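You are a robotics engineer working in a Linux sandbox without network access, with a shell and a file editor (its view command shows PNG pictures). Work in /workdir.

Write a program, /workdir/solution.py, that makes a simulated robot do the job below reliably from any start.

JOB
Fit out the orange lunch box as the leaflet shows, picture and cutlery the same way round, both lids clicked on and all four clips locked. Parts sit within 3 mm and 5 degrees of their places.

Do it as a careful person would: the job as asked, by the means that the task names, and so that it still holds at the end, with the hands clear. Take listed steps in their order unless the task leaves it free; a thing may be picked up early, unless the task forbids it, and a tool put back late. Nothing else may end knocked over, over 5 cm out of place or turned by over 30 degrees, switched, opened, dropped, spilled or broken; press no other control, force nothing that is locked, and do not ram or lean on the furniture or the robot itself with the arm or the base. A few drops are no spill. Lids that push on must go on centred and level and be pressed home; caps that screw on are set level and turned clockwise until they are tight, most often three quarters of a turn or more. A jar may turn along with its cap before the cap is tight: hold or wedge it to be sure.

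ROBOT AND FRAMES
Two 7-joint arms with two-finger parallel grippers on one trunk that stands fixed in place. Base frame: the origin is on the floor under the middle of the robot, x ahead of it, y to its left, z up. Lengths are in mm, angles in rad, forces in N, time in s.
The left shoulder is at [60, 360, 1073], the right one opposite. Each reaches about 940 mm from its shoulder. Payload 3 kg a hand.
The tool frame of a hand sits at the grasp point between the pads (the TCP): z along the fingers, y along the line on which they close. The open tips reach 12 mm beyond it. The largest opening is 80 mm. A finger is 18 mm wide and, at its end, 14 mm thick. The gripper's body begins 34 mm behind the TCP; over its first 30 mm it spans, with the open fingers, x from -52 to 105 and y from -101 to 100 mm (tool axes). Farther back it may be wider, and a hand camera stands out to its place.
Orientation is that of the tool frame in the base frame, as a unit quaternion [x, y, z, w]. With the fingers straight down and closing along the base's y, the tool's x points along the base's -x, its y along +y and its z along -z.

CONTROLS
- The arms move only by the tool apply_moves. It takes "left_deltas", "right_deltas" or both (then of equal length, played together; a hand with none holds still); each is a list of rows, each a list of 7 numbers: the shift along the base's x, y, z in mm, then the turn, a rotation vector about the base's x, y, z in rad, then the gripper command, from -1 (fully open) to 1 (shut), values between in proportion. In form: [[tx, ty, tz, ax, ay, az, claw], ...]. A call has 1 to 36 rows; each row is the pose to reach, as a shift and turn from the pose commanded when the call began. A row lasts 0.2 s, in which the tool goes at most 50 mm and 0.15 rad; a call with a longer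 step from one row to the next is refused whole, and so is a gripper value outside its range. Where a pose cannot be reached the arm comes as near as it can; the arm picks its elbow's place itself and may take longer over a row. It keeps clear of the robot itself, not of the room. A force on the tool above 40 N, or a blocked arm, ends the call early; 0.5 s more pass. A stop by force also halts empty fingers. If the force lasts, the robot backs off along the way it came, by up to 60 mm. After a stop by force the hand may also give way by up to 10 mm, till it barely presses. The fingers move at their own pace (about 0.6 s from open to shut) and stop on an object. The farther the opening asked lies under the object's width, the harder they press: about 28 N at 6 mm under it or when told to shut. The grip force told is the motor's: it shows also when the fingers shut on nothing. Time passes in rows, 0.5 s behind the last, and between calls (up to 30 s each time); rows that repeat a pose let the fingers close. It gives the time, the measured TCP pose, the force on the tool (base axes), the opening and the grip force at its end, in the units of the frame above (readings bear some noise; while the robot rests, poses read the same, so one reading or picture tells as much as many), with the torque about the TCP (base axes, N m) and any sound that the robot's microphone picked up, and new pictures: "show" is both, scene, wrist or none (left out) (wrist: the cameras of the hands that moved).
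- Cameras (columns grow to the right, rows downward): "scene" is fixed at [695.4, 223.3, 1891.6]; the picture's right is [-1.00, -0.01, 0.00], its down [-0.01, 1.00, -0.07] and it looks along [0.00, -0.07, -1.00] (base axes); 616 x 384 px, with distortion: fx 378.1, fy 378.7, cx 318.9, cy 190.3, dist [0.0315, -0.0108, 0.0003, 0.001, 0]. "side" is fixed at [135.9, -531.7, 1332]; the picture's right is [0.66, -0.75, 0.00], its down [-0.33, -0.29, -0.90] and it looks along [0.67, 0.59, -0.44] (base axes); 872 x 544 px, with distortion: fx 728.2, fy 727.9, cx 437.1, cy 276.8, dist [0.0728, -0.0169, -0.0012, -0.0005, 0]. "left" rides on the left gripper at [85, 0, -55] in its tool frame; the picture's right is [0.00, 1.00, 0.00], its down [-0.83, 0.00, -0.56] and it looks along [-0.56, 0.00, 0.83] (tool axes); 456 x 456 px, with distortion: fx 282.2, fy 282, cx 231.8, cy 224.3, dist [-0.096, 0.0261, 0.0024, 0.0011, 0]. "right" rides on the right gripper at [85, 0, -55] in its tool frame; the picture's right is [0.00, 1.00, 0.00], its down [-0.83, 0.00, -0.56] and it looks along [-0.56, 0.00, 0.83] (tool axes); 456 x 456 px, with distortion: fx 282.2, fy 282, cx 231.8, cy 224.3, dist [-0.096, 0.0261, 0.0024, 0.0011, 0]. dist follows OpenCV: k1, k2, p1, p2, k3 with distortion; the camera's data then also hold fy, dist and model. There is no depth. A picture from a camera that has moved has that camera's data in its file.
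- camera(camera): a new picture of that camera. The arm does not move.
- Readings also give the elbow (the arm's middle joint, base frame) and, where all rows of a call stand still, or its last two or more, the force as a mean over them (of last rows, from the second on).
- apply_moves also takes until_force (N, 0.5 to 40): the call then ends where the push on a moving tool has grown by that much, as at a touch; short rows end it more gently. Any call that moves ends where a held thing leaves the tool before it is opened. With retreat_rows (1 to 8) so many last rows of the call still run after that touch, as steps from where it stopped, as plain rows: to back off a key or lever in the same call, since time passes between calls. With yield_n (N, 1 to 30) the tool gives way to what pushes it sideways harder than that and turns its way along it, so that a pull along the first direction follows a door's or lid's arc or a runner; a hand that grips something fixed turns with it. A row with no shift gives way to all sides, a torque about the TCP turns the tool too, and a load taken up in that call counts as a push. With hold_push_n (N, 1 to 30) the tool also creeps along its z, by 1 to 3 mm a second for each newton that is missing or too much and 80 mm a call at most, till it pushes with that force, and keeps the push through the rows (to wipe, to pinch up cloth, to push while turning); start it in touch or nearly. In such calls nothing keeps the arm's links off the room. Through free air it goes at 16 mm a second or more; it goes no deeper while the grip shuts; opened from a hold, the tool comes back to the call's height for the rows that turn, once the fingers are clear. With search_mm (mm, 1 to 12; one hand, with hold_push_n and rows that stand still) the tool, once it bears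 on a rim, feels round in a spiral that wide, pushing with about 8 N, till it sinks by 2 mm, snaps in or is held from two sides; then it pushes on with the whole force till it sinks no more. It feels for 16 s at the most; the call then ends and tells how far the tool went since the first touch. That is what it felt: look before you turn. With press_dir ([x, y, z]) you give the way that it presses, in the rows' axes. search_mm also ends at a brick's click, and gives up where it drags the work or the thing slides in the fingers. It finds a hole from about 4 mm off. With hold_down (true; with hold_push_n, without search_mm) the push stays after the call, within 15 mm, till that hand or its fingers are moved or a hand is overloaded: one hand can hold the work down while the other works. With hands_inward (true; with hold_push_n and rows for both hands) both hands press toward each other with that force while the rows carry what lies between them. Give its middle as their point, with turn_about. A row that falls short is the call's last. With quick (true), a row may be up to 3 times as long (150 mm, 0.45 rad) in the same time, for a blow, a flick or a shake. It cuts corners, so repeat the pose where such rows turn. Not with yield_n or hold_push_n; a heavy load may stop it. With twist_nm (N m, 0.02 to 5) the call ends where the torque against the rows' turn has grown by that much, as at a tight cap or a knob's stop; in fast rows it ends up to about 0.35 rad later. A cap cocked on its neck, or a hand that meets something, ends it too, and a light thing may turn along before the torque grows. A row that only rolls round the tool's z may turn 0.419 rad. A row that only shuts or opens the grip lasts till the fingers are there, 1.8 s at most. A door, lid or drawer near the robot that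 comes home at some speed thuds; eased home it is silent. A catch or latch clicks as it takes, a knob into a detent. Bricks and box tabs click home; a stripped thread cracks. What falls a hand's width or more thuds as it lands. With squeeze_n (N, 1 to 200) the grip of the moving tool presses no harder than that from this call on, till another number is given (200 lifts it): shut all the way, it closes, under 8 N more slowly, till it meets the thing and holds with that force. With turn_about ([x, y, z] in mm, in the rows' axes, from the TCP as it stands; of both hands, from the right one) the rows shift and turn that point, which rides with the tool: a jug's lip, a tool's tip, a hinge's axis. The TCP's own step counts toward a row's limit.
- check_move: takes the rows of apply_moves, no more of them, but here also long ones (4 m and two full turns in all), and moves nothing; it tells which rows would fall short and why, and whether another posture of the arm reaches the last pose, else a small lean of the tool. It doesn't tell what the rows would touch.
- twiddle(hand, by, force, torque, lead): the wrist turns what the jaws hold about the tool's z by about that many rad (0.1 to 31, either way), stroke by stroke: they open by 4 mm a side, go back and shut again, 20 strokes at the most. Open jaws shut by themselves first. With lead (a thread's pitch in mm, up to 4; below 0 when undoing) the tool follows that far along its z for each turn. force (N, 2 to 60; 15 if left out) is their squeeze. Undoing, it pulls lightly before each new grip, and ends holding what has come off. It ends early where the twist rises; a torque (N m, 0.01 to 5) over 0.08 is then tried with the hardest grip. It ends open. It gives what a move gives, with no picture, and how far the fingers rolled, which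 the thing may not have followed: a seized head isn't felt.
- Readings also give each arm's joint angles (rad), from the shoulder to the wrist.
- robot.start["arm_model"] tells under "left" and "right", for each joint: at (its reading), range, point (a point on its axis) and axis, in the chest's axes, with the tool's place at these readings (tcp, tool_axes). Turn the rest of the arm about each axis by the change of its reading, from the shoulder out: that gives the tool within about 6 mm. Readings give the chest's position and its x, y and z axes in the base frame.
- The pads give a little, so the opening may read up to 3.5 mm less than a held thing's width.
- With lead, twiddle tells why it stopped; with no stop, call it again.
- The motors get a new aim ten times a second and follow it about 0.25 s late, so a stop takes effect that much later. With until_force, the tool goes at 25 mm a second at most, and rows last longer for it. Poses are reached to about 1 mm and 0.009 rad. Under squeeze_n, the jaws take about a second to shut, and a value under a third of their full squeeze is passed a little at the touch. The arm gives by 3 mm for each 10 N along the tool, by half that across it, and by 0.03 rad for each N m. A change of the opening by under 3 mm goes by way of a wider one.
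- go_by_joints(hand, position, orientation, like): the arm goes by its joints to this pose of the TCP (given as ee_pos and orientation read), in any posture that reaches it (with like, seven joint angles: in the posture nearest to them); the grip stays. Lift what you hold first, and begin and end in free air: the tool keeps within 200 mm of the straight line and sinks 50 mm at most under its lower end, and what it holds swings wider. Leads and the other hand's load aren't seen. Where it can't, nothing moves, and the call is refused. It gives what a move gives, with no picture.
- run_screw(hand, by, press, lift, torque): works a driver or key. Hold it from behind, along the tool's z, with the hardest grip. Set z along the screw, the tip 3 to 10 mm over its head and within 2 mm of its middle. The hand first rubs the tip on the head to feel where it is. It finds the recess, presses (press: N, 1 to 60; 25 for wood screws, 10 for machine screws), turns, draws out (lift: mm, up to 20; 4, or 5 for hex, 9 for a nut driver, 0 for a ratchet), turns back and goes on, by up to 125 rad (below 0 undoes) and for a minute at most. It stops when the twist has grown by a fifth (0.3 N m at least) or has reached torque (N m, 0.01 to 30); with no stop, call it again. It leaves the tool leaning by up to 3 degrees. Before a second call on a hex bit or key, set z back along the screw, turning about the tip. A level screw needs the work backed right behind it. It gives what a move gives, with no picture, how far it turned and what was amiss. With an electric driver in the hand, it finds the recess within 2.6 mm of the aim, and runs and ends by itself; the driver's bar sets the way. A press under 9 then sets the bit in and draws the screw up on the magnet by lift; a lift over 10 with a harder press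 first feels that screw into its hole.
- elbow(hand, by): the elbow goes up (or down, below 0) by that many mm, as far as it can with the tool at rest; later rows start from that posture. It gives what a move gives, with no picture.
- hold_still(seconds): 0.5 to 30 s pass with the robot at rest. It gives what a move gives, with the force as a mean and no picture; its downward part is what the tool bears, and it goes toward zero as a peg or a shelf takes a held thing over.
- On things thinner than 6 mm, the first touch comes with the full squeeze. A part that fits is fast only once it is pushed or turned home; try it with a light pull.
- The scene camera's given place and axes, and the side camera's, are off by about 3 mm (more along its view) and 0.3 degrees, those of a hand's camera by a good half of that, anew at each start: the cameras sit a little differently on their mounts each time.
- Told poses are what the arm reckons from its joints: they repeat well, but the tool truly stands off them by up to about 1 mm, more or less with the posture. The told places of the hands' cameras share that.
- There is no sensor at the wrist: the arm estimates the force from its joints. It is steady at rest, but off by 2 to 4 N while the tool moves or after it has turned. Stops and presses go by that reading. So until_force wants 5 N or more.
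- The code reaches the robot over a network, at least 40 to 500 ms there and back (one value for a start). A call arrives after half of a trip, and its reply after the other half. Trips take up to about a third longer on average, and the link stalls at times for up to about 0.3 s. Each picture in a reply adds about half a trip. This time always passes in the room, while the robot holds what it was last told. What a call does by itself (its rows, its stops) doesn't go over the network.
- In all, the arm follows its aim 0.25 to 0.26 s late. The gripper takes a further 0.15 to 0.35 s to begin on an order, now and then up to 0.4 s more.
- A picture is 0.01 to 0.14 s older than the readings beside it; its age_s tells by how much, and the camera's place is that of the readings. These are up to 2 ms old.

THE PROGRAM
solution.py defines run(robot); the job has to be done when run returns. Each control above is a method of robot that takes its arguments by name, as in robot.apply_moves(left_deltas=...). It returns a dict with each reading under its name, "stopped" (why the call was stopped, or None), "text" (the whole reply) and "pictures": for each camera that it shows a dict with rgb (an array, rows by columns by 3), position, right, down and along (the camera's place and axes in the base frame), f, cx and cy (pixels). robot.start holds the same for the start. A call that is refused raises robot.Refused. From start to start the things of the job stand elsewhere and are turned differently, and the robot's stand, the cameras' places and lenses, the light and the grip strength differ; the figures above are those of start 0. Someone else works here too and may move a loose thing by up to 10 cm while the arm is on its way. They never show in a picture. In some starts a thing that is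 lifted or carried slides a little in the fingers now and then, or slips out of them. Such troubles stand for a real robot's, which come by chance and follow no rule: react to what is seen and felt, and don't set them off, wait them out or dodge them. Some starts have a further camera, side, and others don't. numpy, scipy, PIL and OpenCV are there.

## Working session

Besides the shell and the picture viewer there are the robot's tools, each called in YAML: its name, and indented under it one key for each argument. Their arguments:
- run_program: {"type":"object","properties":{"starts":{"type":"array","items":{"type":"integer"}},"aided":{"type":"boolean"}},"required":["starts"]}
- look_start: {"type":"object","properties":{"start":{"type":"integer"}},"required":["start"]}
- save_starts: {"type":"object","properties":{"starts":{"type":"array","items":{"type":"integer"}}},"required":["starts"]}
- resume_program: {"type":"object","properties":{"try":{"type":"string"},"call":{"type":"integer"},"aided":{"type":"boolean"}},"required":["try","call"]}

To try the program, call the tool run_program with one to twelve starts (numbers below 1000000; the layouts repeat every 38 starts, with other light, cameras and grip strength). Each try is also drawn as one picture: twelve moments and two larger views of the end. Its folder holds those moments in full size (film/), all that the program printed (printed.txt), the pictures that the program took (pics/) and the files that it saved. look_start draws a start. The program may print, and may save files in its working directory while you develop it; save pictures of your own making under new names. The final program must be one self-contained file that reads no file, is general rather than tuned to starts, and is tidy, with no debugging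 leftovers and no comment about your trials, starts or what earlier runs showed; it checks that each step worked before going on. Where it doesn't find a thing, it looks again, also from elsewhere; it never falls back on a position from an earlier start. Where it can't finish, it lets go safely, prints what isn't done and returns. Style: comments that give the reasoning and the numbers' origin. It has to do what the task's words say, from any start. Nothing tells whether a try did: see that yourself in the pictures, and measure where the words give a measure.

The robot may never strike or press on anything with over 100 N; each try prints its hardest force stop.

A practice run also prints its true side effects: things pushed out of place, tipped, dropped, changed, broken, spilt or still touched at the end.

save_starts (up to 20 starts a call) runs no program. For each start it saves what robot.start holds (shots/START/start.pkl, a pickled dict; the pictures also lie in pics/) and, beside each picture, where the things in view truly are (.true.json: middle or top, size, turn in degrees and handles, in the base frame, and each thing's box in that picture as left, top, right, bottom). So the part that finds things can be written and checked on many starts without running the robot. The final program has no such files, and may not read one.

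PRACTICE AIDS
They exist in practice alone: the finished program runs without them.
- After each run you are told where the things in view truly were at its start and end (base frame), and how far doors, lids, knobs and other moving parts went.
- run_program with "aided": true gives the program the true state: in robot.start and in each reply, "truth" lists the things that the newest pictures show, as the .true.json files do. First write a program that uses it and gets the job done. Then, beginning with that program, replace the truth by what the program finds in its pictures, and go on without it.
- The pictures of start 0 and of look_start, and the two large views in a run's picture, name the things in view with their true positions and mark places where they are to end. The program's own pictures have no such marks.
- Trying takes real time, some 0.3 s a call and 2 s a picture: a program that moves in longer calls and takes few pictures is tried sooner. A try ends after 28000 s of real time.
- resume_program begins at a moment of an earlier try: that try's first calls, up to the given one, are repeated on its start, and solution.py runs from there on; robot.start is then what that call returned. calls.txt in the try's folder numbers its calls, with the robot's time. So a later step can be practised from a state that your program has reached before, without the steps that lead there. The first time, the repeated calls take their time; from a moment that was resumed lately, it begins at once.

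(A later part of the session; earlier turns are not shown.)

```bash
cd /workdir/dev && cat p3_arm.py p4_bench.py
```

```text
# ---------------------------------------------------------------------- arms

ROW_TURN = 7.0        # a row may turn 0.15 rad (8.6 degrees)
CALL_ROWS = 36        # the most that a call takes
TOUCH = 6             # N; the force reading is off by up to 4 N on the move
WRIST_BACK, WRIST_ASIDE = 207, 88   # the wrist from the TCP, read off the arm model
WRIST_RANGE = 250, 700              # from the shoulder; the elbow's stop is at 707
TWIST_RANGE = 150                   # the last joint goes 164 degrees each way


def batches(items, size):
    return [items[first:first + size] for first in range(0, len(items), size)]


def grid(xs, ys, zs, radius=0):
    return [(*point, radius) for point in itertools.product(xs, ys, zs)]


# A shut finger and the hand behind it, as balls (x, y, z, radius) in the tool frame.
FINGER_BALLS = np.array(
    grid((-9, 0, 9), (0, 7, 14), [TIPS]) + grid((-5, 0, 5), (4, 10), [8], 4) + grid((-2, 2), [8], [0], 7)
    + grid((-9, 0, 9), (0, 17), [-4.5]) + grid((-9.5, 0, 9.5), (10, 21.5), [-14]) + grid((-10, 0, 10), (12, 26), [-24]))
HAND_BALLS = np.array(
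    grid((-8, 8), np.linspace(-90, 90, 13), [-44], 10)             # gripper body
    + grid([0], np.linspace(-72, 72, 7), (-64, -90), 29)
    + grid([-42], np.linspace(-36, 36, 5), (-55, -80), 10)         # sensor box
    + grid([90], (-28, 0, 28), [-70], 22) + grid([55], [0], [-100], 15)   # camera and its stalk
    + grid([0], [0], (-140, -200, -260), 55))                      # last link


class Arm:
    """One arm: its readings, its straight moves and its hand camera."""

    def __init__(self, robot, name, hear):
        self.robot, self.name, self.hear = robot, name, hear
        self.side = 1 if name == "left" else -1
        self.reply = robot.start
        self.shoulder = (np.array(robot.start["arm_model"][name]["point"][0])
                         @ np.array(robot.start["chest axes"]) + robot.start["chest position"])
        self.rest = hand(*self.shoulder + [320, 90 * self.side, -70])
        self.aim, self.readings = self.pose, 1
        self.opening = 80.0
        self.camera_errors = []

    @property
    def pose(self):
        result = pose(*self.reply[self.name + "_ee_pos"])
        result[:3, :3] = Rotation.from_quat(self.reply[self.name + "_orientation"]).as_matrix()
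        return result

    @property
    def width(self):
        return self.reply[self.name + "_grip_width"]

    def wrist(self, tool):
        toward = placed(np.linalg.inv(tool), self.shoulder)[:2]
        return placed(tool, [*toward * WRIST_ASIDE / np.linalg.norm(toward), -WRIST_BACK])

    def stretch(self, tool):
        return np.linalg.norm(self.wrist(tool) - self.shoulder)

    def elbow_drift(self):
        """How far the elbow stands beside the upright plane through shoulder and wrist."""
        (x, y, _), (ex, ey, _) = [self.wrist(self.pose), self.reply[self.name + "_elbow"]] - self.shoulder
        return abs(x * ey - y * ex) / np.hypot(x, y)

    def twist(self, tool):
        """The tool's yaw, as that at the last joint's mid-range and the turn away from it."""
        dx, dy, _ = tool[:3, 3] - self.shoulder
        middle = np.degrees(np.arctan2(dy, dx)) - 45 * self.side
        return middle, wrapped(yaw_of(tool @ DOWN) - middle)

    def reaches(self, tool, slack=0):
        return (WRIST_RANGE[0] - slack < self.stretch(tool) < WRIST_RANGE[1] + slack
                and abs(self.twist(tool)[1]) < TWIST_RANGE + slack)

    def balls(self, tool, opening):
        """Fingers, hand and forearm as balls in the base frame."""
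        finger = FINGER_BALLS + [0, opening / 2, 0, 0]
        local = np.vstack([finger, finger * [1, -1, 1, 1], HAND_BALLS])
        wrist = self.wrist(tool)
        forearm = np.linspace(wrist, (wrist + self.shoulder) / 2 + [0, 0, 100], 5)
        return np.vstack([np.c_[placed(tool, local[:, :3]), local[:, 3]],
                          np.c_[forearm, np.linspace(70, 130, 5)]])   # 60 thick, and room for the elbow's drift

    def path(self, poses, step):
        """Row poses along straight lines; the yaw goes the way round that the last joint allows."""
        marks = [np.r_[p[:3, 3], tilt_of(p @ DOWN), sum(self.twist(p))] for p in poses]
        rows = []
        for a, b in zip(marks, marks[1:]):
            count = max(np.linalg.norm((b - a)[:3]) / step, np.linalg.norm((b - a)[3:]) / ROW_TURN)
            for mark in np.linspace(a, b, int(count) + 2)[1:]:
                rows.append(from_vector(np.r_[mark[:5], 0]) @ hand(yaw=mark[5]))
        return rows

    def deltas(self, rows):
        back, claw = np.linalg.inv(self.aim), 1 - self.opening / 40
        return {self.name + "_deltas": [
            np.r_[(row - self.aim)[:3, 3], np.radians(to_vector(row @ back)[3:]), claw].tolist() for row in rows]}

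    def read(self, reply):
        self.reply = reply
        for sound in re.findall(r"snap|pop|click", " ".join(re.findall(r"heard:(.*)", reply["text"]))):
            self.hear(sound)

    def play(self, rows, **options):
        """Send rows; tells why the robot stopped early, if it did."""
        moves = max(apart(self.aim, rows[-1])) > 0.01
        self.read(self.robot.apply_moves(**self.deltas(rows), **options))
        trace(self, rows[-1])  #DBG
        # Rows count from the commanded pose, which is not told. Each move ends some
        # 0.4 mm off it, differently each time, so it is estimated as a running mean.
        if self.reply["stopped"] or (moves and not options and max(apart(self.pose, rows[-1])) > 3):
            self.aim, self.readings = self.pose, 0
        elif options:   # feeling its way, the arm may be giving under a push
            self.aim = rows[-1]
        elif moves:
            self.readings = min(self.readings + 1, 6)
            self.aim = rows[-1] @ from_vector(to_vector(relative(rows[-1], self.pose)) / self.readings)
        return self.reply["stopped"]

    def follow(self, rows):
        stopped = self.play(rows)
        if stopped or max(apart(self.pose, rows[-1])) > 6:
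            raise Trouble(f"the {self.name} arm did not get there: {stopped or 'out of reach'}")

    def move(self, *targets, step=45):
        for rows in batches(self.path([self.aim, *targets], step), CALL_ROWS):
            self.follow(rows)

    def cruise(self, route, step):
        """A long move. The elbow drifts sideways by up to 5 mm a row, toward the
        room and the joints' stops, so it is raised again on the way."""
        for rows in batches(self.path([self.aim, *route], step), 6):
            self.follow(rows)
            for _ in range(2):   # a call brings it back by about 35 mm
                if self.elbow_drift() > 30:
                    self.read(self.robot.elbow(hand=self.name, by=100))
                    self.readings = 0
                    trace(self, self.aim)  #DBG

    def creep(self, rows, force):
        """Follow rows until the push on the tool has grown by so much; tells whether it has."""
        return any(self.play(call, until_force=force) for call in batches(rows, CALL_ROWS))

    def feel(self, target, beyond=0.0, force=TOUCH):
        """Go slowly to a pose and on down by so much, until something is touched; tells whether it was.

        A stop acts 0.25 s late, so the last stretch goes at 5 mm/s: that adds only about 4 N."""
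        way = (target - self.aim)[:3, 3]
        way /= max(np.linalg.norm(way), 1e-6)
        near = pose(*-way * min(4, apart(self.aim, target)[0])) @ target
        return self.creep(self.path([self.aim, near], 3) + self.path([near, raised(target, -beyond)], 1), force)

    def settle(self, target):
        """Go to a pose, and again until the move's chance error comes out under 0.4 mm."""
        for _ in range(5):
            self.move(raised(target, 1), target)
            if np.hypot(*(self.pose - target)[:2, 3]) < 0.4:
                return

    def fingers(self, opening):
        self.opening = opening
        self.play([self.aim])

    def view(self, picture):
        """The hand camera sits 1 to 3 mm off its nominal place; the fingers show by how much."""
        view = View(picture, placed(self.pose, CAMERA_AT))
        if self.width > 79 and (error := view.camera_error(self.pose, 80)) is not None:
            self.camera_errors.append(error)
        if self.camera_errors:
            view.eye = placed(self.pose, CAMERA_AT + np.median(self.camera_errors, axis=0))
        view.hidden |= view.cover([PALM, *finger_solids(self.width)], self.pose, 2)
        return view

    def look(self):
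        reply = self.robot.camera(camera=self.name)
        shot(self, reply)  #DBG
        return self.view(reply["pictures"][self.name])


# --------------------------------------------------------------------- bench

MATCH = 0.65   # a part counts as seen when this share of its visible outline lies on edges


class Bench:
    """What is where, as last seen."""

    def __init__(self, frame):
        self.frame = frame   # the box's spot on the work board
        self.where = {}
        self.astray = set()  # parts that have fallen and don't lie flat

    def blocks(self, without):
        return [(self.where[part] @ frame, half)
                for part in self.where if part is not without for frame, half in part.blocks]

    def clearance(self, without=None):
        """A function that tells how far some balls keep from everything known."""
        blocks = self.blocks(without) + [(self.frame @ frame, half) for frame, half in FURNITURE]
        into = np.linalg.inv([frame for frame, _ in blocks])
        halves = np.array([half for _, half in blocks])

        def gap(balls):
            over = np.abs(into[:, :3, :3] @ balls[:, :3].T + into[:, :3, 3:]) - halves[:, :, None]
            return (np.linalg.norm(np.maximum(over, 0), axis=1) + np.minimum(over.max(axis=1), 0) - balls[:, 3]).min()
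        return gap

    def in_box(self, point):
        x, y, _ = placed(np.linalg.inv(self.where.get(BOX, self.frame)), point)
        return abs(x) < 60 and abs(y) < 100

    def holds(self, part):
        return part in self.where and self.in_box(self.where[part][:3, 3])

    def level(self, part, point):
        """The height of the part's underside if it lies flat at this point."""
        x, y, _ = placed(np.linalg.inv(self.frame), point)
        if part is BOX:
            height = 0
        elif self.in_box(point):
            height = part.goal[2, 3]
        elif part.holder and np.hypot(x - part.holder[0], y - part.holder[1]) < 30:
            height = part.holder[2]
        else:
            height = 0 if x < 85 and abs(y) < 380 else -9
        return self.frame[2, 3] + height

    def plausible(self, part, point):
        """Whether the point lies in the work area; the leaflet's pictures and the clutter behind don't."""
        x, y, z = placed(np.linalg.inv(self.frame), point)
        if part is BOX:
            return abs(x) < 300 and abs(z) < 80
        return -140 < x < (100 if -200 < y < 230 else 230) and abs(y) < 570 and -30 < z < 80

    def occluders(self, view, part, frame):
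        """The mask of the other parts' blocks that stand between the camera and this part."""
        points, front = placed(frame, np.vstack(part.solids)), []
        for middle, half in self.blocks(part):
            local = placed(np.linalg.inv(middle), np.r_[[view.eye], points])
            outside = np.c_[local - half, -local - half]
            if outside[0, outside[1:].min(axis=0).argmax()] < 0:
                front.append(corners((middle, half)))
        return view.cover(front, np.eye(4), 2)

    def fit(self, view, part, guess, doubt):
        model = SEEN_IN_BOX.get(part, part) if self.in_box(guess[:3, 3]) else part
        return align(model.colour, [view.sight(model, self.occluders(view, part, guess))], guess, doubt)

    def resting(self, view, part, guess):
        """The part's pose near a guess and how well it matches. One picture tells height
        and tilt poorly, so the part is taken to lie flat unless that fits clearly worse."""
        tilts = np.where(part.sides[1::-1] > 40, 10, 1)   # a narrow part's roll doesn't show
        free, free_match, seen = self.fit(view, part, guess, (4, 4, 8, *tilts, 5))
        level = pose(*free[:2, 3], self.level(part, free[:3, 3]), yaw_of(free))
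        flat, match, _ = self.fit(view, part, level, (3, 3, 0.6, 0.1, 0.1, 3))
        flat = pose(*flat[:2, 3], level[2, 3], yaw_of(flat))
        log('  measure', part.name, 'free %.2f flat %.2f seen %.2f' % (free_match, match, seen), to_vector(relative(self.frame, flat)), 'free-flat', to_vector(relative(flat, free)))  #DBG
        if seen < 0.3 or not view.shows_marks(part, free):
            return guess, 0.0
        margin = 0.1 if self.in_box(flat[:3, 3]) else 0.05   # the box's glow blurs the edges
        alike = match > free_match - margin or max(apart(flat, free)) < 2
        strayed = match > 0.8 and lean(free) > 20   # so much tilt would have spoilt the flat fit
        return (flat, match) if alike or strayed else (free, free_match)

    def measure(self, view, part, guess):
        """The same, with more starts for a slender part: slid along itself, it still matches fairly well."""
        best = self.resting(view, part, guess)
        if part.sides[:2].max() > 3 * part.sides[:2].min():
            for shift in (8, -8, 16, -16, 24, -24):
                if 0.5 < best[1] < 0.9:
                    slid = guess @ pose(*shift * (part.sides == part.sides.max()))
                    best = max(best, self.resting(view, part, slid), key=lambda result: result[1])
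        return best

    def candidates(self, view, part, attitudes):
        """Rough poses for the patches of a part's colour and size, the best overlap first."""
        sides = np.sort(part.sides)
        guesses = []
        for contour in view.blobs(part.colour):
            middle, size, _ = cv2.minAreaRect(contour)
            spot = view.on_level(np.array(middle), self.frame[2, 3] + 15)
            short, long = np.sort(size) / view.scale(spot)
            # Under 55 px a shape can't be told from its look-alikes.
            if (self.plausible(part, spot) and max(size) > 55
                    and 0.55 < long / sides[2] < 1.7 and short < 1.6 * np.hypot(*sides[:2])):
                for attitude in attitudes:
                    guesses += view.guesses(part, contour, self.level(part, spot), attitude)
        return [guess for overlap, guess in sorted(guesses, key=lambda entry: -entry[0])[:5] if overlap > 0.5]

    def find(self, view, part):
        """Search the whole picture for a part; gives its pose or None."""
        best, best_match = None, MATCH + 0.1
        for guess in self.candidates(view, part, [pose()]):
            frame, match = self.measure(view, part, self.fit(view, part, guess, (8, 8, 8, 4, 4, 6))[0])
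            if match > best_match and self.plausible(part, frame[:3, 3]):
                best, best_match = frame, match
        return best

    def fit_all(self, views, part, guess, doubt):
        model = SEEN_FALLEN.get(part, part)
        sights = [view.sight(model, self.occluders(view, part, guess)) for view in views]
        return align(model.colour, sights, guess, doubt)

    def triangulate(self, views, part):
        """Find a part that may lie any way and at any height. Each picture's
        guesses slide along its line of sight to where the other pictures agree."""
        model, starts = SEEN_FALLEN.get(part, part), []
        for view, attitude in itertools.product(views, (pose(), pose(z=45), *part.falls)):
            for guess in self.candidates(view, model, [attitude]):
                ray = view.eye - guess[:3, 3]
                frames = [pose(*ray * rise / ray[2]) @ guess for rise in range(-30, 56, 5)]
                contrasts = [sum(other.contrast(model, frame) for other in views) for frame in frames]
                starts.append((max(contrasts), frames[np.argmax(contrasts)]))
        best, best_match = None, MATCH
        for _, frame in sorted(starts, key=lambda start: -start[0])[:12]:
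            for doubt in ((6, 6, 8, 15, 20, 8), (2, 2, 3, 5, 20, 3)):
                frame, match, seen = self.fit_all(views, part, frame, doubt)
            if match > best_match and seen > 0.4 and self.plausible(part, frame[:3, 3]):
                best, best_match = frame, match
        log('  triangulate', part.name, '%.2f' % best_match, None if best is None else (to_vector(relative(self.frame, best)), lean(best).round()))  #DBG
        self.match = best_match  #DBG
        return best

    def locate(self, views, part):
        """Note where several pictures show a part; tells whether they do."""
        self.astray.discard(part)
        frame = self.triangulate(views, part)
        if frame is None:
            return any(self.update(view, part) for view in views)
        if part in (FORK, SPOON) and abs(roll := rolled_about_y(frame)) < 15:   # so little roll doesn't show
            frame = frame @ pose(pitch=-roll)
        flat = pose(*frame[:2, 3], self.level(part, frame[:3, 3]), yaw_of(frame))
        if lean(frame) < 4 and frame[2, 3] < flat[2, 3] + 2.5:
            frame = flat
        else:
            self.astray.add(part)
        lowest = placed(frame, np.vstack(SEEN_FALLEN.get(part, part).solids))[:, 2].min()
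        self.where[part] = raised(frame, np.clip(self.frame[2, 3] - lowest, 0, 2) if part in self.astray else 0)
        return True

    def update(self, view, part):
        """Look for a part where it was, then in the whole picture; forget its place if it isn't there."""
        before = self.where.get(part)
        if part in self.astray:
            self.where[part], match, _ = self.fit_all([view], part, before, (0.5, 0.5, 0.5, 0.5, 0.5, 0.5))
            log('  still', part.name, '%.2f' % match)  #DBG
            if match > MATCH - 0.15:   # what it lies on hides some edges
                return True
            self.astray.discard(part)
        frame, match = (None, 0) if before is None else self.measure(view, part, before)
        if match < MATCH:
            frame = self.find(view, part)
        if frame is None:
            if part is not BOX:
                self.where.pop(part, None)
            return False
        self.shift(part, frame)
        return True

    def confirm(self, view, part):
        """Touch up a well-known pose from a picture that shows only some of the part."""
        before = self.where[part]
        frame, match, seen = self.fit(view, part, before, (1, 1, 0.4, 0.1, 0.1, 0.7))
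        log('  confirm', part.name, '%.2f seen %.2f' % (match, seen), to_vector(relative(before, frame)))  #DBG
        if match > MATCH:
            self.shift(part, pose(*frame[:2, 3], before[2, 3], yaw_of(frame)))
        return match > MATCH

    def shift(self, part, frame):
        """Note a part's new pose; what is in the box goes along with it."""
        if part is BOX and BOX in self.where:
            motion = frame @ np.linalg.inv(self.where[BOX])
            self.where.update({other: motion @ at for other, at in self.where.items() if self.in_box(at[:3, 3])})
        self.where[part] = frame
```

```bash
cd /workdir/dev && head -c 29000 p5_job.py
```

```text
# ----------------------------------------------------------------------- job

HOVER = 80       # from here a part is in the middle of the hand camera's picture
CARRY = 70       # a carried part's underside over the board: 20 mm over the box's rim
TRIES = 6        # at each step
SLACK = 1.2      # a hand may seem to overlap a thing by this much; places are known no better

# Spots whose pictures together cover the work area, from the box's spot.
SEARCH = (20, -330), (0, -160), (0, 0), (90, -330), (0, -450), (-70, -300), (0, 250), (110, -450), (0, 420)

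# Free places on the board, within both arms' reach, for handing a part over.
HAND_OVER = [(x, y) for x in (-75, -60, -88) for y in (-180, -165, -195, -150)]


@dataclass
class Held:
    part: Part
    grip: Grip
    pose: np.ndarray     # the part's pose in the tool frame
    source: np.ndarray   # where it was taken from


class Job:
    def __init__(self, robot):
        self.robot = robot
        self.arms = [Arm(robot, name, self.hear) for name in ("left", "right")]
        self.arm = self.arms[0]   # the one at work; the other rests
        self.bench = Bench(pose(700, 0, 770))   # until the box is seen: a bench in front of the robot
        self.held = None
        self.placed = set()       # parts seen in their places
        self.clicked = set()      # lids and clips heard to take
        self.clicks = 0           # heard from all the clips
        self.tries = Counter()    # by step
        self.missed = []          # tool poses at which a grip failed

    # ---- moving

    def room(self, without=None):
        """A function that tells how far a hand, with its load, keeps from everything else."""
        gap = self.bench.clearance(without)

        def at(arm, tool, opening):
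            balls = arm.balls(tool, opening)
            if self.held:
                load = placed(tool @ self.held.pose, np.vstack([corners(b) for b in self.held.part.blocks]))
                sag = np.linalg.norm(load - tool[:3, 3], axis=1) * np.radians(8)   # it may slide between the pads
                balls = np.r_[balls, np.c_[load, sag]]
            return gap(balls)
        return at

    def routes(self, start, target):
        """Straight; else over the top; else with the hand turned in the open, in front of the box."""
        yield [target]
        for rise, drop in itertools.product((0, 50, 120), repeat=2):
            up, down = raised(start, rise), raised(target, drop)
            yield [up, down, target]
            for x, y in ((-60, -200), (-220, -300), (-220, -100)):
                gate = placed(self.bench.frame, (x, y, 0))[:2]
                yield [up, *(pose(*gate - end[:2, 3]) @ end for end in (up, down)), down, target]

    def travel(self, target, opening=None):
        """Take the working hand to a pose by a way that keeps 8 mm clear, or as clear as its ends are."""
        arm, room = self.arm, self.room()
        width = arm.width if opening is None else max(arm.width, opening)
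        need = min(9, room(arm, arm.aim, width), room(arm, target, width)) - 1
        for route in self.routes(arm.aim, target):
            if all(arm.reaches(row, slack=5) and room(arm, row, width) > need
                   for row in arm.path([arm.aim, *route], 12)):
                arm.opening = arm.opening if opening is None else opening
                return arm.cruise(route, step=30 if self.held else 45)
        raise Trouble(f"no free way for the {arm.name} arm")

    def free_arms(self):
        """The working arm, then the other unless a load ties the work to the first."""
        return [self.arm] + [arm for arm in self.arms if arm is not self.arm and not self.held]

    def use(self, arm):
        if arm is not self.arm:
            self.travel(self.arm.rest)
            self.arm = arm

    # ---- looking

    def look_at(self, point, height, turn=0):
        """A picture of a point, from about that far over it, by whichever hand gets there."""
        room = self.room()
        for back in (0, 40, 80, 120, 170):
            for arm in self.free_arms():
                way = (arm.shoulder - point) * [1, 1, 0]
                for yaw, aside in itertools.product((0, -30, 30), (0, 50, 100)):
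                    tool = hand(*point + back * way / np.linalg.norm(way) + [0, aside, height + back / 2], turn + yaw)
                    if arm.reaches(tool) and room(arm, tool, 80) > 10:
                        self.use(arm)
                        self.travel(tool, None if self.held else 80)
                        return self.without_load(arm.look())
        return None

    def without_load(self, view):
        if self.held:
            view.hidden |= view.cover(map(corners, self.held.part.blocks), self.arm.pose @ self.held.pose, 3)
        return view

    def first_views(self):
        """The pictures at the start; then new ones with the arms drawn back, and from along the bench."""
        pictures = self.robot.start["pictures"]
        yield from [arm.view(pictures[arm.name]) for arm in self.arms]
        yield View(pictures["scene"])
        for arm in self.arms:
            arm.move(hand(arm.rest[0, 3], *arm.aim[1:3, 3]))
        yield View(self.robot.camera(camera="scene")["pictures"]["scene"])
        for y in (400, 200, 50):
            self.arm.move(hand(550, y, 1080))
            yield self.arm.look()

    def feel_board(self):
        """How much higher the board is than it looked. The shallow grips need
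        that to half a millimetre, which only a touch gives."""
        tool = self.fingertips_to(None, [self.bench.frame @ hand(-95, 0, TIPS)], 15)
        touched = self.arm.feel(tool, beyond=7)
        error = (self.arm.pose - tool)[2, 3]
        log('board', error)  #DBG
        self.arm.move(raised(tool, CARRY), step=25)
        return error if touched and abs(error) < 4 else 0.0

    def find_box(self):
        bench = self.bench
        if not any(bench.update(view, BOX) for view in self.first_views()):
            raise Trouble("the orange box is nowhere to be seen")
        for near in (False, True):
            box = bench.where[BOX]
            bench.frame = bench.where[BOX] = pose(*box[:3, 3], wrapped(yaw_of(box), 180))
            if not near:
                self.arm = self.arms[1]
                self.use(self.arms[0])
                view = self.look_at(box[:3, 3], 170) or self.arm.look()
                bench.where[BOX], match, _ = align(BOX.colour, [view.sight(BOX)], bench.frame, (10, 10, 10, 0.3, 0.3, 5))
                if match < MATCH:
                    raise Trouble("the orange box is not where it seemed to be")
        bench.frame = bench.where[BOX] = raised(bench.frame, self.feel_board())
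        # Its outline is the same both ways round; the cradles tell the cutlery end.
        turned = bench.frame @ pose(yaw=180)
        log('roughness', view.roughness(CRADLES, turned), view.roughness(CRADLES, bench.frame), to_vector(bench.frame)); ORIGIN[:] = bench.frame[:3, 3]  #DBG
        if view.roughness(CRADLES, turned) > 1.5 * view.roughness(CRADLES, bench.frame):
            bench.where[BOX] = turned
        # The board's holders are the first places to look; no part is gripped unseen.
        bench.where.update({part: bench.frame @ pose(*part.holder) for part in PARTS if part.holder})

    def survey(self, part, point):
        """Look round a point from three sides for a part that may lie any way; tells whether it is there."""
        point, height = np.r_[point[:2], self.bench.frame[2, 3]], 230 if part is LID else 150
        views = [self.look_at(point, height, turn) for turn in (70, 0, -70)]
        return self.bench.locate([view for view in views if view], part)

    def search(self, needed):
        """Look over the work area, spot by spot, until every part's place is known."""
        bench = self.bench
        spots = [placed(bench.frame, (*spot, 0)) for spot in SEARCH]
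        for height, spot in itertools.product((190, 110), spots):
            missing = [part for part in PARTS if part not in bench.where]
            if not missing or (height < 190 and needed not in missing):
                break
            view = self.look_at(spot, height)
            for part in missing if view else ():
                bench.update(view, part)
        if needed not in bench.where and not any(self.survey(needed, spot) for spot in spots):
            raise Trouble(f"the {needed.name} is nowhere to be seen")

    def goal(self, part):
        """Where a part belongs. The tub lid goes where the tub is, and then they go together."""
        if part is TUB_LID and TUB_LID not in self.clicked:
            return self.bench.where[TUB] @ relative(TUB.goal, TUB_LID.goal)
        return self.bench.where[BOX] @ part.goal

    def sits(self, part, fresh):
        """Whether a part that has just been seen is in its place. The job allows 3 mm and
        5 degrees; some of that is kept for the camera's error, and more while it is easy to redo."""
        bench, seen = self.bench, self.bench.where[part]
        if part in self.clicked:   # a lid hides what it is on, but shows where that is
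            base = BOX if part is LID else TUB
            bench.shift(base, seen @ relative(part.goal, base.goal))
            bench.shift(part, seen)
        off, turned = min((apart(goal, seen) for goal in part.turns(self.goal(part))), key=lambda errors: errors[1])
        log('INSPECT', part.name, '%.1f mm %.1f deg' % (off, turned), to_vector(relative(self.goal(part), bench.where[part])))  #DBG
        return off < min(3, (1.7 if fresh else 2.3) + 0.3 * self.tries[part]) and turned < 3.5

    def inspect(self, latest=None):
        """Look into the box and note which parts are in their places; in doubt, look from more sides."""
        bench = self.bench
        view = self.look_at(bench.where[BOX][:3, 3], 160)
        if view is None or not (bench.holds(LID) or bench.update(view, BOX)):
            raise Trouble("the box is out of sight")
        for part in [LID] if bench.holds(LID) else reversed(CONTENTS):
            if not bench.holds(part) or (part is TUB and (bench.holds(TUB_LID) or TUB_LID in self.clicked)):
                continue
            self.placed.discard(part)
            if (bench.update(view, part) and self.sits(part, part is latest)
                    or self.survey(part, self.goal(part)[:3, 3]) and self.sits(part, part is latest)):
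                self.placed.add(part)
            elif part in bench.astray:   # it may hide the others, which are looked at once it is put right
                break
        # A clip may stay a degree open until another one centres the lid, and
        # click only then. So none counts as locked before all four have been heard.
        for clip, hinge in CLIPS.items() if LID in self.placed else ():
            red = sample(view.score("red"), view.project(placed(bench.where[LID] @ hinge, OPEN_CLIP))).mean()
            self.placed.discard(clip)
            if red < 0.7 and self.clicks >= len(CLIPS):
                self.placed.add(clip)

    # ---- taking and putting

    def misses(self, tool):
        """How often a grip has failed with the fingers about there."""
        return sum(np.linalg.norm((tool - other)[:3, 3]) < 8 and abs(tool[:3, 1] @ other[:3, 1]) > 0.95
                   for other in self.missed)

    def effort(self, arm, grip, tool, opening, room):
        """How awkward it is to take or leave a part with the tool there; infinite where it can't be done."""
        poses = tool, tool @ pose(z=-HOVER), raised(tool, 20)
        if not all(map(arm.reaches, poses)):
            return np.inf
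        gap = min(room(arm, at, opening) for at in poses)
        if gap < -SLACK or room(arm, tool, grip.width) < -SLACK:   # nor may they catch something as they shut
            return np.inf
        return (grip.cost + max(0, arm.stretch(tool) - 660) / 15 + max(0, 1 - gap)
                + abs(arm.twist(tool)[1]) / 100 + 3 * self.misses(tool))

    def ways_in(self, part, room):
        """The arms and grips that can put a part in its place, each with the effort."""
        for arm, grip in itertools.product(self.arms, part.grips):
            effort = min(self.effort(arm, grip, goal @ np.linalg.inv(grip.hang), grip.leave, room)
                         for goal in part.turns(self.bench.where[BOX] @ part.goal))
            if effort < np.inf:
                yield effort + (arm is not self.arm) / 2, arm, grip

    def ranked(self, frame, ways, room):
        """Those of these ways that can take a part at this pose, the easiest first."""
        ways = [(more + self.effort(arm, grip, frame @ grip.tool, grip.enter, room), arm, grip)
                for more, arm, grip in ways]
        return sorted((way for way in ways if way[0] < np.inf), key=lambda way: way[0])

    def free_spots(self, part, room):
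        """Places from which a part can be put in, each with the effort. The
        divider stands safely only in the box, and the lid has room only on its block."""
        if part in (DIVIDER, LID):
            yield 0, self.bench.where[BOX] if part is DIVIDER else self.bench.frame @ pose(*LID.holder)
            return
        gap, ways = self.bench.clearance(part), list(self.ways_in(part, room))
        body = np.vstack([corners(cuboid) for cuboid in part.blocks]) + [0, 0, 6]
        for (x, y), yaw in itertools.product(HAND_OVER, range(0, 360, 30)):
            spot = self.bench.frame @ pose(x, y, yaw=yaw)
            if gap(np.c_[placed(spot, body), np.full(len(body), 4)]) > 0:
                yield from [(effort, spot) for effort, _, _ in self.ranked(spot, ways, room)[:1]]

    def best_spot(self, arm, grip, spots, room):
        """The pose to let a part go in at the easiest of these spots, or None."""
        spots = [(more, spot @ grip.release) for more, spot in spots]
        efforts = [more + self.effort(arm, grip, spot @ np.linalg.inv(grip.hang), grip.leave, room)
                   for more, spot in spots]
        return spots[np.argmin(efforts)][1] if min(efforts, default=np.inf) < np.inf else None

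    def plan(self, part):
        """The arm and grip to take a part with, and where to set it down if they can't put it in."""
        at, room = self.bench.where[part], self.room(part)
        spare = tuple(part.rescue(at)) if part.rescue else part.spare_grips
        direct = None
        for _, arm, grip in self.ranked(at, self.ways_in(part, room), room)[:1]:
            direct = arm, grip, None
            tilted = part is TUB_LID and lean(at) > 3 and not self.bench.holds(part)   # too much for its shallow grip
            if not tilted and self.misses(at @ grip.tool) < 2:
                return direct
        spots = list(self.free_spots(part, room))
        for _, arm, grip in self.ranked(at, itertools.product([0], self.arms, spare + part.grips), room):
            if (spot := self.best_spot(arm, grip, spots, room)) is not None:
                return arm, grip, None if grip.release is part.goal else spot
        return direct

    def draw_out(self, part):
        """A flat part between the box and the divider's stand lies too low for the gripper's body
        to pass over the rim. It is slid out of that gap toward the robot, then away from the box."""
        bench = self.bench
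        x, y, _ = relative(bench.frame, bench.where[part] @ part.blocks[0][0])[:3, 3]
        if -160 < y < -100:
            shift = bench.frame[:3, :2] @ (HAND_OVER[0][0] - x, HAND_OVER[0][1] - y if x < -50 else 0)
            self.slide(part, pose(*shift) @ bench.where[part])

    def approach(self, part):
        """Bring a hand over a part and see that it is still there, for it may
        have been moved while the arm was on its way. Gives the plan."""
        bench = self.bench
        for again in range(5):
            self.search(part)
            expected, plan = bench.where[part], self.plan(part)
            if plan is None:   # perhaps it was only seen poorly
                if again:
                    self.draw_out(part)
                self.survey(part, bench.where[part][:3, 3])
                continue
            arm, grip, spot = plan
            log('PLAN', part.name, arm.name, to_vector(grip.tool @ DOWN), grip.width, None if spot is None else to_vector(relative(bench.frame, spot)))  #DBG
            self.use(arm)
            self.travel(expected @ grip.tool @ pose(z=-HOVER), grip.enter)
            if (bench.update(arm.look(), part) and max(apart(expected, bench.where[part])) < 6
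                    and self.ranked(bench.where[part], [(0, arm, grip)], self.room(part))):
                return plan
        raise Trouble(f"neither hand can take the {part.name} as it lies")

    def take(self, part):
        """Pick a part up; gives the spot to hand it over at, or None if it can go straight in."""
        bench = self.bench
        arm, grip, spot = self.approach(part)
        tool = bench.where[part] @ grip.tool
        beside = tool @ pose(x=grip.butt)
        arm.move(beside @ pose(z=-24))
        if arm.feel(beside):
            if relative(beside, arm.pose)[2, 3] < -2:
                self.missed.append(tool)
                raise Trouble(f"the fingers met something over the {part.name}")
            tool = tool @ pose(z=relative(tool, arm.pose)[2, 3] - 0.7)   # off the surface it lies on
            arm.move(tool)
        if grip.butt:
            arm.move(tool @ pose(x=-1.5), step=2)
        arm.fingers(grip.hold)
        if not grip.sound(arm.width):
            self.missed.append(tool)
            width = arm.width
            arm.fingers(grip.enter)
            raise Trouble(f"the grip on the {part.name} reads {width} mm instead of {grip.width}")
        source = bench.where.pop(part)
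        x, _, z = relative(arm.pose, source @ grip.tool)[:3, 3]
        self.held = Held(part, grip, pose(0 if grip.butt else x, 0, z) @ grip.hang, source)
        self.placed.discard(part)
        bench.astray.discard(part)
        arm.move(raised(arm.aim, 20), step=7)
        arm.move(arm.aim @ pose(z=(CARRY - 15) / arm.aim[2, 2]), step=25)   # back the way the hand came
        if part is not LID and bench.in_box(source[:3, 3]) and not bench.confirm(self.without_load(arm.look()), BOX):
            self.missed.append(tool)
            self.lower()
            raise Trouble(f"the box came along with the {part.name}")
        return spot

    def check_load(self, view):
        """Measure how the part sits in the hand; tells whether that worked. It is taken
        to sit nearly as it was gripped, unless a slide between the pads fits clearly better."""
        held, tool = self.held, self.arm.pose
        if held.grip.empty(self.arm.width):
            raise Trouble(f"the {held.part.name} has slipped out")
        if not held.grip.sound(self.arm.width):
            return False
        if held.part is DIVIDER:   # it is seen edge-on, and its slot seats it however it hangs
            return True
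        model = SEEN_IN_HAND.get(held.part, held.part)

        def fit(guess, doubt):
            sight = view, lambda at: view.outline(model, at @ held.pose), view.hidden
            return align(model.colour, [sight], guess, doubt)

        firm = fit(tool, (0.3, 1, 1, 1, 0.4, 1))
        slid = max((fit(tool @ pose(pitch=pitch), (2, 1, 4, 3, 4, 2)) for pitch in (0, 4, -4, 9, -9, 18, -18)),
                   key=lambda result: round(result[1], 2))
        frame, match, _ = slid if slid[1] > firm[1] + 0.08 or held.part is LID else firm
        log('  in hand', held.part.name, '%.2f slid %.2f' % (firm[1], slid[1]), to_vector(relative(tool, firm[0])), to_vector(relative(tool, slid[0])))  #DBG
        if match > MATCH:
            held.pose = relative(tool, frame) @ held.pose
        return match > MATCH

    def holding_at(self, frames):
        """The easiest tool pose that holds the load at one of these poses."""
        tools = [frame @ np.linalg.inv(self.held.pose) for frame in frames]
        return min(tools, key=lambda tool: (not self.arm.reaches(tool), abs(self.arm.twist(tool)[1])))

    def let_go(self):
        arm, held = self.arm, self.held
        self.bench.where[held.part] = arm.pose @ held.pose
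        self.held = None
        if held.part is TUB_LID and self.bench.holds(TUB_LID):
            # Opened inside the box's rim, 50 mm high, the fingers would wedge and lift the box.
            arm.move(raised(arm.aim, self.bench.frame[2, 3] + 51 + TIPS - arm.aim[2, 3]), step=3)
        arm.fingers(held.grip.leave)
        arm.move(arm.aim @ pose(x=held.grip.butt, z=-5), arm.aim @ pose(x=held.grip.butt, z=-45), step=15)

    def set_down(self, spot):
        """Set the load down on the board, where the other hand, or a better grip, can take it."""
        arm = self.arm
        self.travel(raised(self.holding_at([spot]), CARRY))
        if self.check_load(arm.look()):   # otherwise it feels for the board from up here
            arm.move(raised(self.holding_at([spot]), 12), step=25)
        arm.feel(self.holding_at([spot]), beyond=5)
        self.let_go()

    def put_aside(self):
        """Put the load back where it came from, if it lay well there; else on a free spot."""
        arm, held, spot = self.arm, self.held, None
        if self.bench.in_box(held.source[:3, 3]) or lean(held.source) > 3:
            self.held = None
            room = self.room()
            spot = self.best_spot(arm, held.grip, list(self.free_spots(held.part, room)), room)
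            self.held = held
        self.set_down(held.source if spot is None else spot)

    def lower(self):
        """Lower the load onto whatever is under it, and let go."""
        self.arm.feel(raised(self.arm.aim, self.bench.frame[2, 3] - self.arm.aim[2, 3]))
        self.let_go()

    def put_in(self):
        """Lower the load into its place, aiming by one picture that shows both."""
        arm, bench, part = self.arm, self.bench, self.held.part
        for _ in range(4):
            expected = self.holding_at(part.turns(self.goal(part)))
            self.travel(raised(expected, CARRY))
            view = arm.look()
            if not self.check_load(view):
                raise Trouble(f"the {part.name} doesn't sit in the hand as it should")
            bases = (BOX, TUB) if part is TUB_LID else (BOX,)
            if not all(bench.confirm(self.without_load(view), base) for base in bases):
                self.inspect()
                if self.to_do()[0] is not part:
                    raise Trouble("the box's contents have shifted")
                continue
            target = self.holding_at(part.turns(self.goal(part)))
            arm.move(raised(target, part.entry), step=20)
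            arm.feel(target, beyond=4)
            short = arm.pose[2, 3] - target[2, 3]
            log('PUT', part.name, 'short %.1f' % short, (arm.pose - target)[:2, 3], part in self.clicked)  #DBG
            if short < part.guided or part in self.clicked:
                if part not in LIDS:
                    arm.settle(raised(target, short + 0.8))
                return self.let_go()
            arm.move(raised(arm.aim, CARRY - short), step=15)
        raise Trouble(f"the {part.name} does not go in")

    # ---- lids and clips

    def hear(self, sound):
        """A lid snaps as it takes and pops as it comes off again; each clip clicks once."""
        lid = LID if self.tries[LID] else TUB_LID
        if sound == "snap":
            self.clicked.add(lid)
        elif sound == "pop":
            self.clicked.discard(lid)
        elif lid is LID:
            self.clicks += 1

    def fingertips_to(self, part, tools, height, opening=0):
        """Bring the fingertips to stand that far over the first of these
        poses that an arm reaches with nothing but the part in the way, and give it."""
        room = self.room(part)
        for tool, arm in itertools.product(tools, self.free_arms()):
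            if arm.reaches(tool) and arm.reaches(raised(tool, height)) and room(arm, tool, opening) > -SLACK:
                log('  tips room %.1f' % room(arm, tool, opening))  #DBG
                self.use(arm)
                self.travel(raised(tool, height), opening)
                if abs(arm.width - opening) > 2:
                    arm.fingers(opening)
                return tool
        raise Trouble("the fingertips can't get there")

    def fingertips_on(self, part, frame, opening=0):
        """The same for the middle of a flat part's upper face, with the least turn of the hand."""
        middle, half = part.blocks[0]
        top = (frame @ middle)[:3, 3] + [0, 0, half.min() + TIPS]
        tools = [hand(*top, yaw_of(frame) + yaw) for yaw in range(0, 360, 90)]
        return self.fingertips_to(part, sorted(tools, key=lambda tool: apart(tool, self.arm.aim)[1]), 20, opening)

    def press_home(self, lid):
        tool = self.fingertips_on(lid, self.goal(lid))
        for force in (TOUCH, 12, 20):
            self.arm.feel(raised(tool, 2), beyond=5 + force / 2, force=force)
            log('PRESS', lid.name, 'short %.1f' % (self.arm.pose - tool)[2, 3], lid in self.clicked)  #DBG
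            self.arm.move(raised(tool, 12), step=6)
            if lid in self.clicked:
                return

    def slide(self, part, goal):
        """Where no finger fits beside a part, the fingertips on top take it along, and the tub too
        under a lid that has clicked; spread apart, they also turn it. The arm's give turns 1 mm into 3 N."""
        arm, at = self.arm, self.bench.where[part]
        arm.feel(self.fingertips_on(part, at, opening=20 if part is TUB_LID else 0), beyond=6)
        start = raised(arm.aim, -1)
        motion = pose(*goal[:2, 3], yaw=wrapped(yaw_of(goal) - yaw_of(at), 180)) @ pose(*-at[:2, 3])
        arm.creep(arm.path([arm.aim, start, motion @ start], 1), force=15)
        self.bench.where[part] = motion @ at
        arm.move(raised(arm.aim, 20), step=5)

    def lock(self, clip):
        """Wipe a clip down with shut fingers, 0.7 mm clear of where it ends, so that its catch takes it.
        A later try passes wider and then pushes it home. Where the arm is too short, the hand slants."""
        clicks, again = self.clicks, self.tries[clip] > 1
        yaw = wrapped(yaw_of(self.bench.where[LID]), 180)
        hinge = self.bench.where[LID] @ CLIPS[clip]
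        outward = hinge[:3, 0]
        bulk = np.abs(outward @ pose(yaw=yaw)[:3, :2]) @ (9, 14.5)   # the shut fingers' half sizes
        out = CLIP_LIP + (2 if again else 0.7) + bulk
        tool = self.fingertips_to(LID, [hand(*placed(hinge, (out, aside, -16.5)), yaw, pitch) @ pose(z=-TIPS)
                                        for pitch in range(0, 21, 2) for aside in (0, 15, -15)], 37)
        jammed = self.arm.feel(tool, force=15)
        if again and not jammed:
            self.arm.feel(pose(*-3.5 * outward) @ tool, force=15)
        away = pose(*4 * outward) @ self.arm.aim   # so as not to brush it open again
        self.arm.move(away, raised(away, 42), step=12)
        log('CLIP', clip, jammed, self.clicks)  #DBG
        if self.clicks > clicks and not jammed:
            self.clicked.add(clip)

    # ---- the whole job

    def to_do(self):
        """What is not done yet, in the leaflet's order; in a second round, the silent clips come first."""
        steps = [part for part in PARTS
                 if part not in self.placed or (part in LIDS and part not in self.clicked)]
        clips = [clip for clip in CLIPS if clip not in self.placed]
        return steps + sorted(clips, key=lambda clip: self.tries[clip] + (clip in self.clicked))

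    def fetch(self, part):
        for _ in range(3):
            spot = self.take(part)
            if spot is None:
                return self.put_in()
            self.set_down(spot)
        raise Trouble(f"no grip on the {part.name} fits into the box")

    def do(self, step):
        at = self.bench.where.get(step)
        if step in CLIPS:
            self.lock(step)
        elif step is TUB_LID and self.bench.holds(step) and (
                apart(at, self.goal(step))[0] < 20 and lean(at) < 12 or not self.plan(step)):
            self.slide(step, self.goal(step))
        elif step in self.clicked:   # it is on, but hasn't been seen in its place
            self.search(step)
        elif step not in self.placed:
            self.fetch(step)
        if step in LIDS and step not in self.clicked:
            self.press_home(step)
        self.inspect(latest=step)

    def recover(self, step):
        """After trouble: put down what is held, get the hand into the open, and see what has changed."""
        arm, held = self.arm, self.held
        arm.fingers(arm.opening)   # if the load has just left them, they are still closing
        if held and not held.grip.empty(arm.width):
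            self.put_aside()
        self.held = None
        arm.move(raised(arm.aim, max(5, self.bench.frame[2, 3] + 110 - arm.aim[2, 3])), step=15)
        last = self.bench.where.get(step, arm.pose @ held.p
```

```bash
cd /workdir/dev && tail -c +29001 p5_job.py; cat dbg.py build.py
```

```text
ose if held else None)
        if last is not None and step not in self.placed:
            self.survey(step, last[:3, 3])
        self.inspect()

    def attempt(self, action, *arguments):
        """Tells whether the action went without trouble."""
        try:
            action(*arguments)
        except (Trouble, self.robot.Refused) as trouble:
            print(trouble)
            log('TROUBLE', trouble)  #DBG
            return False
        return True

    def run(self):
        if not any(self.attempt(self.find_box) for _ in range(2)):
            return
        while self.to_do() and self.tries[step := self.to_do()[0]] < TRIES:
            self.tries[step] += 1
            log('STEP', getattr(step, 'name', step))  #DBG
            if not (self.attempt(self.do, step) or any(self.attempt(self.recover, step) for _ in range(3))):
                break
        if self.held:
            self.attempt(self.lower)
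        self.attempt(self.travel, self.arm.rest)


def run(robot):
    job = Job(robot)
    hook(job)  #DBG
    job.run()
    left = [getattr(step, "name", step) for step in job.to_do()]
    print("Not done: " + ", ".join(left) if left else "The lunch box is fitted out and locked.")
import pickle
LOG=open('log.txt','w'); ORIGIN=np.zeros(3)
np.set_printoptions(suppress=True,precision=1,linewidth=200)
def log(*a): print(*a,file=LOG,flush=True)
def trace(arm,target):
    L=arm.reply;h=arm.name
    known=('left_','right_','chest','t:','pictures')
    extra=[l[:150] for l in L['text'].split('\n') if not l.startswith(known) and 'joints allow' not in l and 'so far' not in l and not l.endswith('can: row 1')]
    y,t=yaw_of(arm.pose@DOWN),tilt_of(arm.pose@DOWN); w=arm.wrist(arm.pose)-arm.shoulder; e=np.array(L[h+"_elbow"])-arm.shoulder; dev=(w[0]*e[1]-w[1]*e[0])/np.hypot(*w[:2])
    log('   ',L['t'],h[0],arm.pose[:3,3]-ORIGIN,'e%d'%dev,'yaw %.1f'%y,t,'err',(arm.pose-target)[:3,3],'F',*L[h+'_ft_force'],'w',L[h+'_grip_width'],L[h+'_gripper_force'],*extra)
SHOTS=[]
def shot(arm,r):
    SHOTS.append((arm.name,arm.pose,arm.width,list(arm.camera_errors),ORIGIN.copy())); pickle.dump(SHOTS,open('shots.pkl','wb'))
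    T=r.get('truth') or []; T=T['things'] if isinstance(T,dict) else T
    keep={'lunch box divider':'div','pickle tub':'tub','pickle tub lid':'tlid','small fork':'fork','small spoon':'spoon','balloon lunch box lid':'lid','orange lunch box':'box'}
    log('  LOOK',len(SHOTS)-1,*['| %s %d %d %d y%d t%d'%(keep[t['name']],*t['centre'],t['yaw']+90,t.get('tilt',0)) for t in T if t['name'] in keep])
DROPS={}
def hook(job):
    """Practice only: let go of a part somewhere on its way, to try out the recovery."""
    if not DROPS: return
    rng=np.random.default_rng(int(abs(sum(job.robot.start['pictures']['scene']['position']))*1000))
    todo={n for n,p in DROPS.items() if n not in('tries','skip') and rng.random()<p}; log('DROPS',todo)
    full=job.to_do; last=max([i for i,p in enumerate(PARTS) if p.name in todo],default=0)
    N=DROPS.get('tries',4); over=set(); do=job.do
    job.to_do=lambda: [s for s in full() if s in PARTS[:last+1] and s not in over and s.name not in DROPS.get('skip',())]
    def limited(step):
        if job.tries[step]>N: over.add(step); print('GAVE UP',step.name); log('GAVE UP')
        else: do(step)
    job.do=limited
    globals()['TRIES']=N+1
    for arm in job.arms:
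        def cruise(route,step,arm=arm,real=arm.cruise):
            h=job.held
            if h and h.part.name in todo:
                todo.remove(h.part.name); rows=arm.path([arm.aim,*route],10)
                real([rows[rng.integers(len(rows))]],step)
                arm.fingers(h.grip.enter); arm.fingers(h.grip.hold); raise Trouble('TEST DROP')
            real(route,step)
        arm.cruise=cruise
import sys
d='/workdir/dev/'; final='final' in sys.argv
s=open(d+'head.py').read()+open(d+'p0_geo.py').read()+('' if final else open(d+'dbg.py').read())+''.join(open(d+f+'.py').read() for f in('p1_parts','p2_vis','p3_arm','p4_bench','p5_job'))
if len(sys.argv)>1 and not final: s=s.replace('DROPS={}','DROPS='+sys.argv[1])
if final: s=''.join(l for l in s.splitlines(True) if '#DBG' not in l)
open('/workdir/solution.py','w').write(s); print(len(s.splitlines()),'lines')
```

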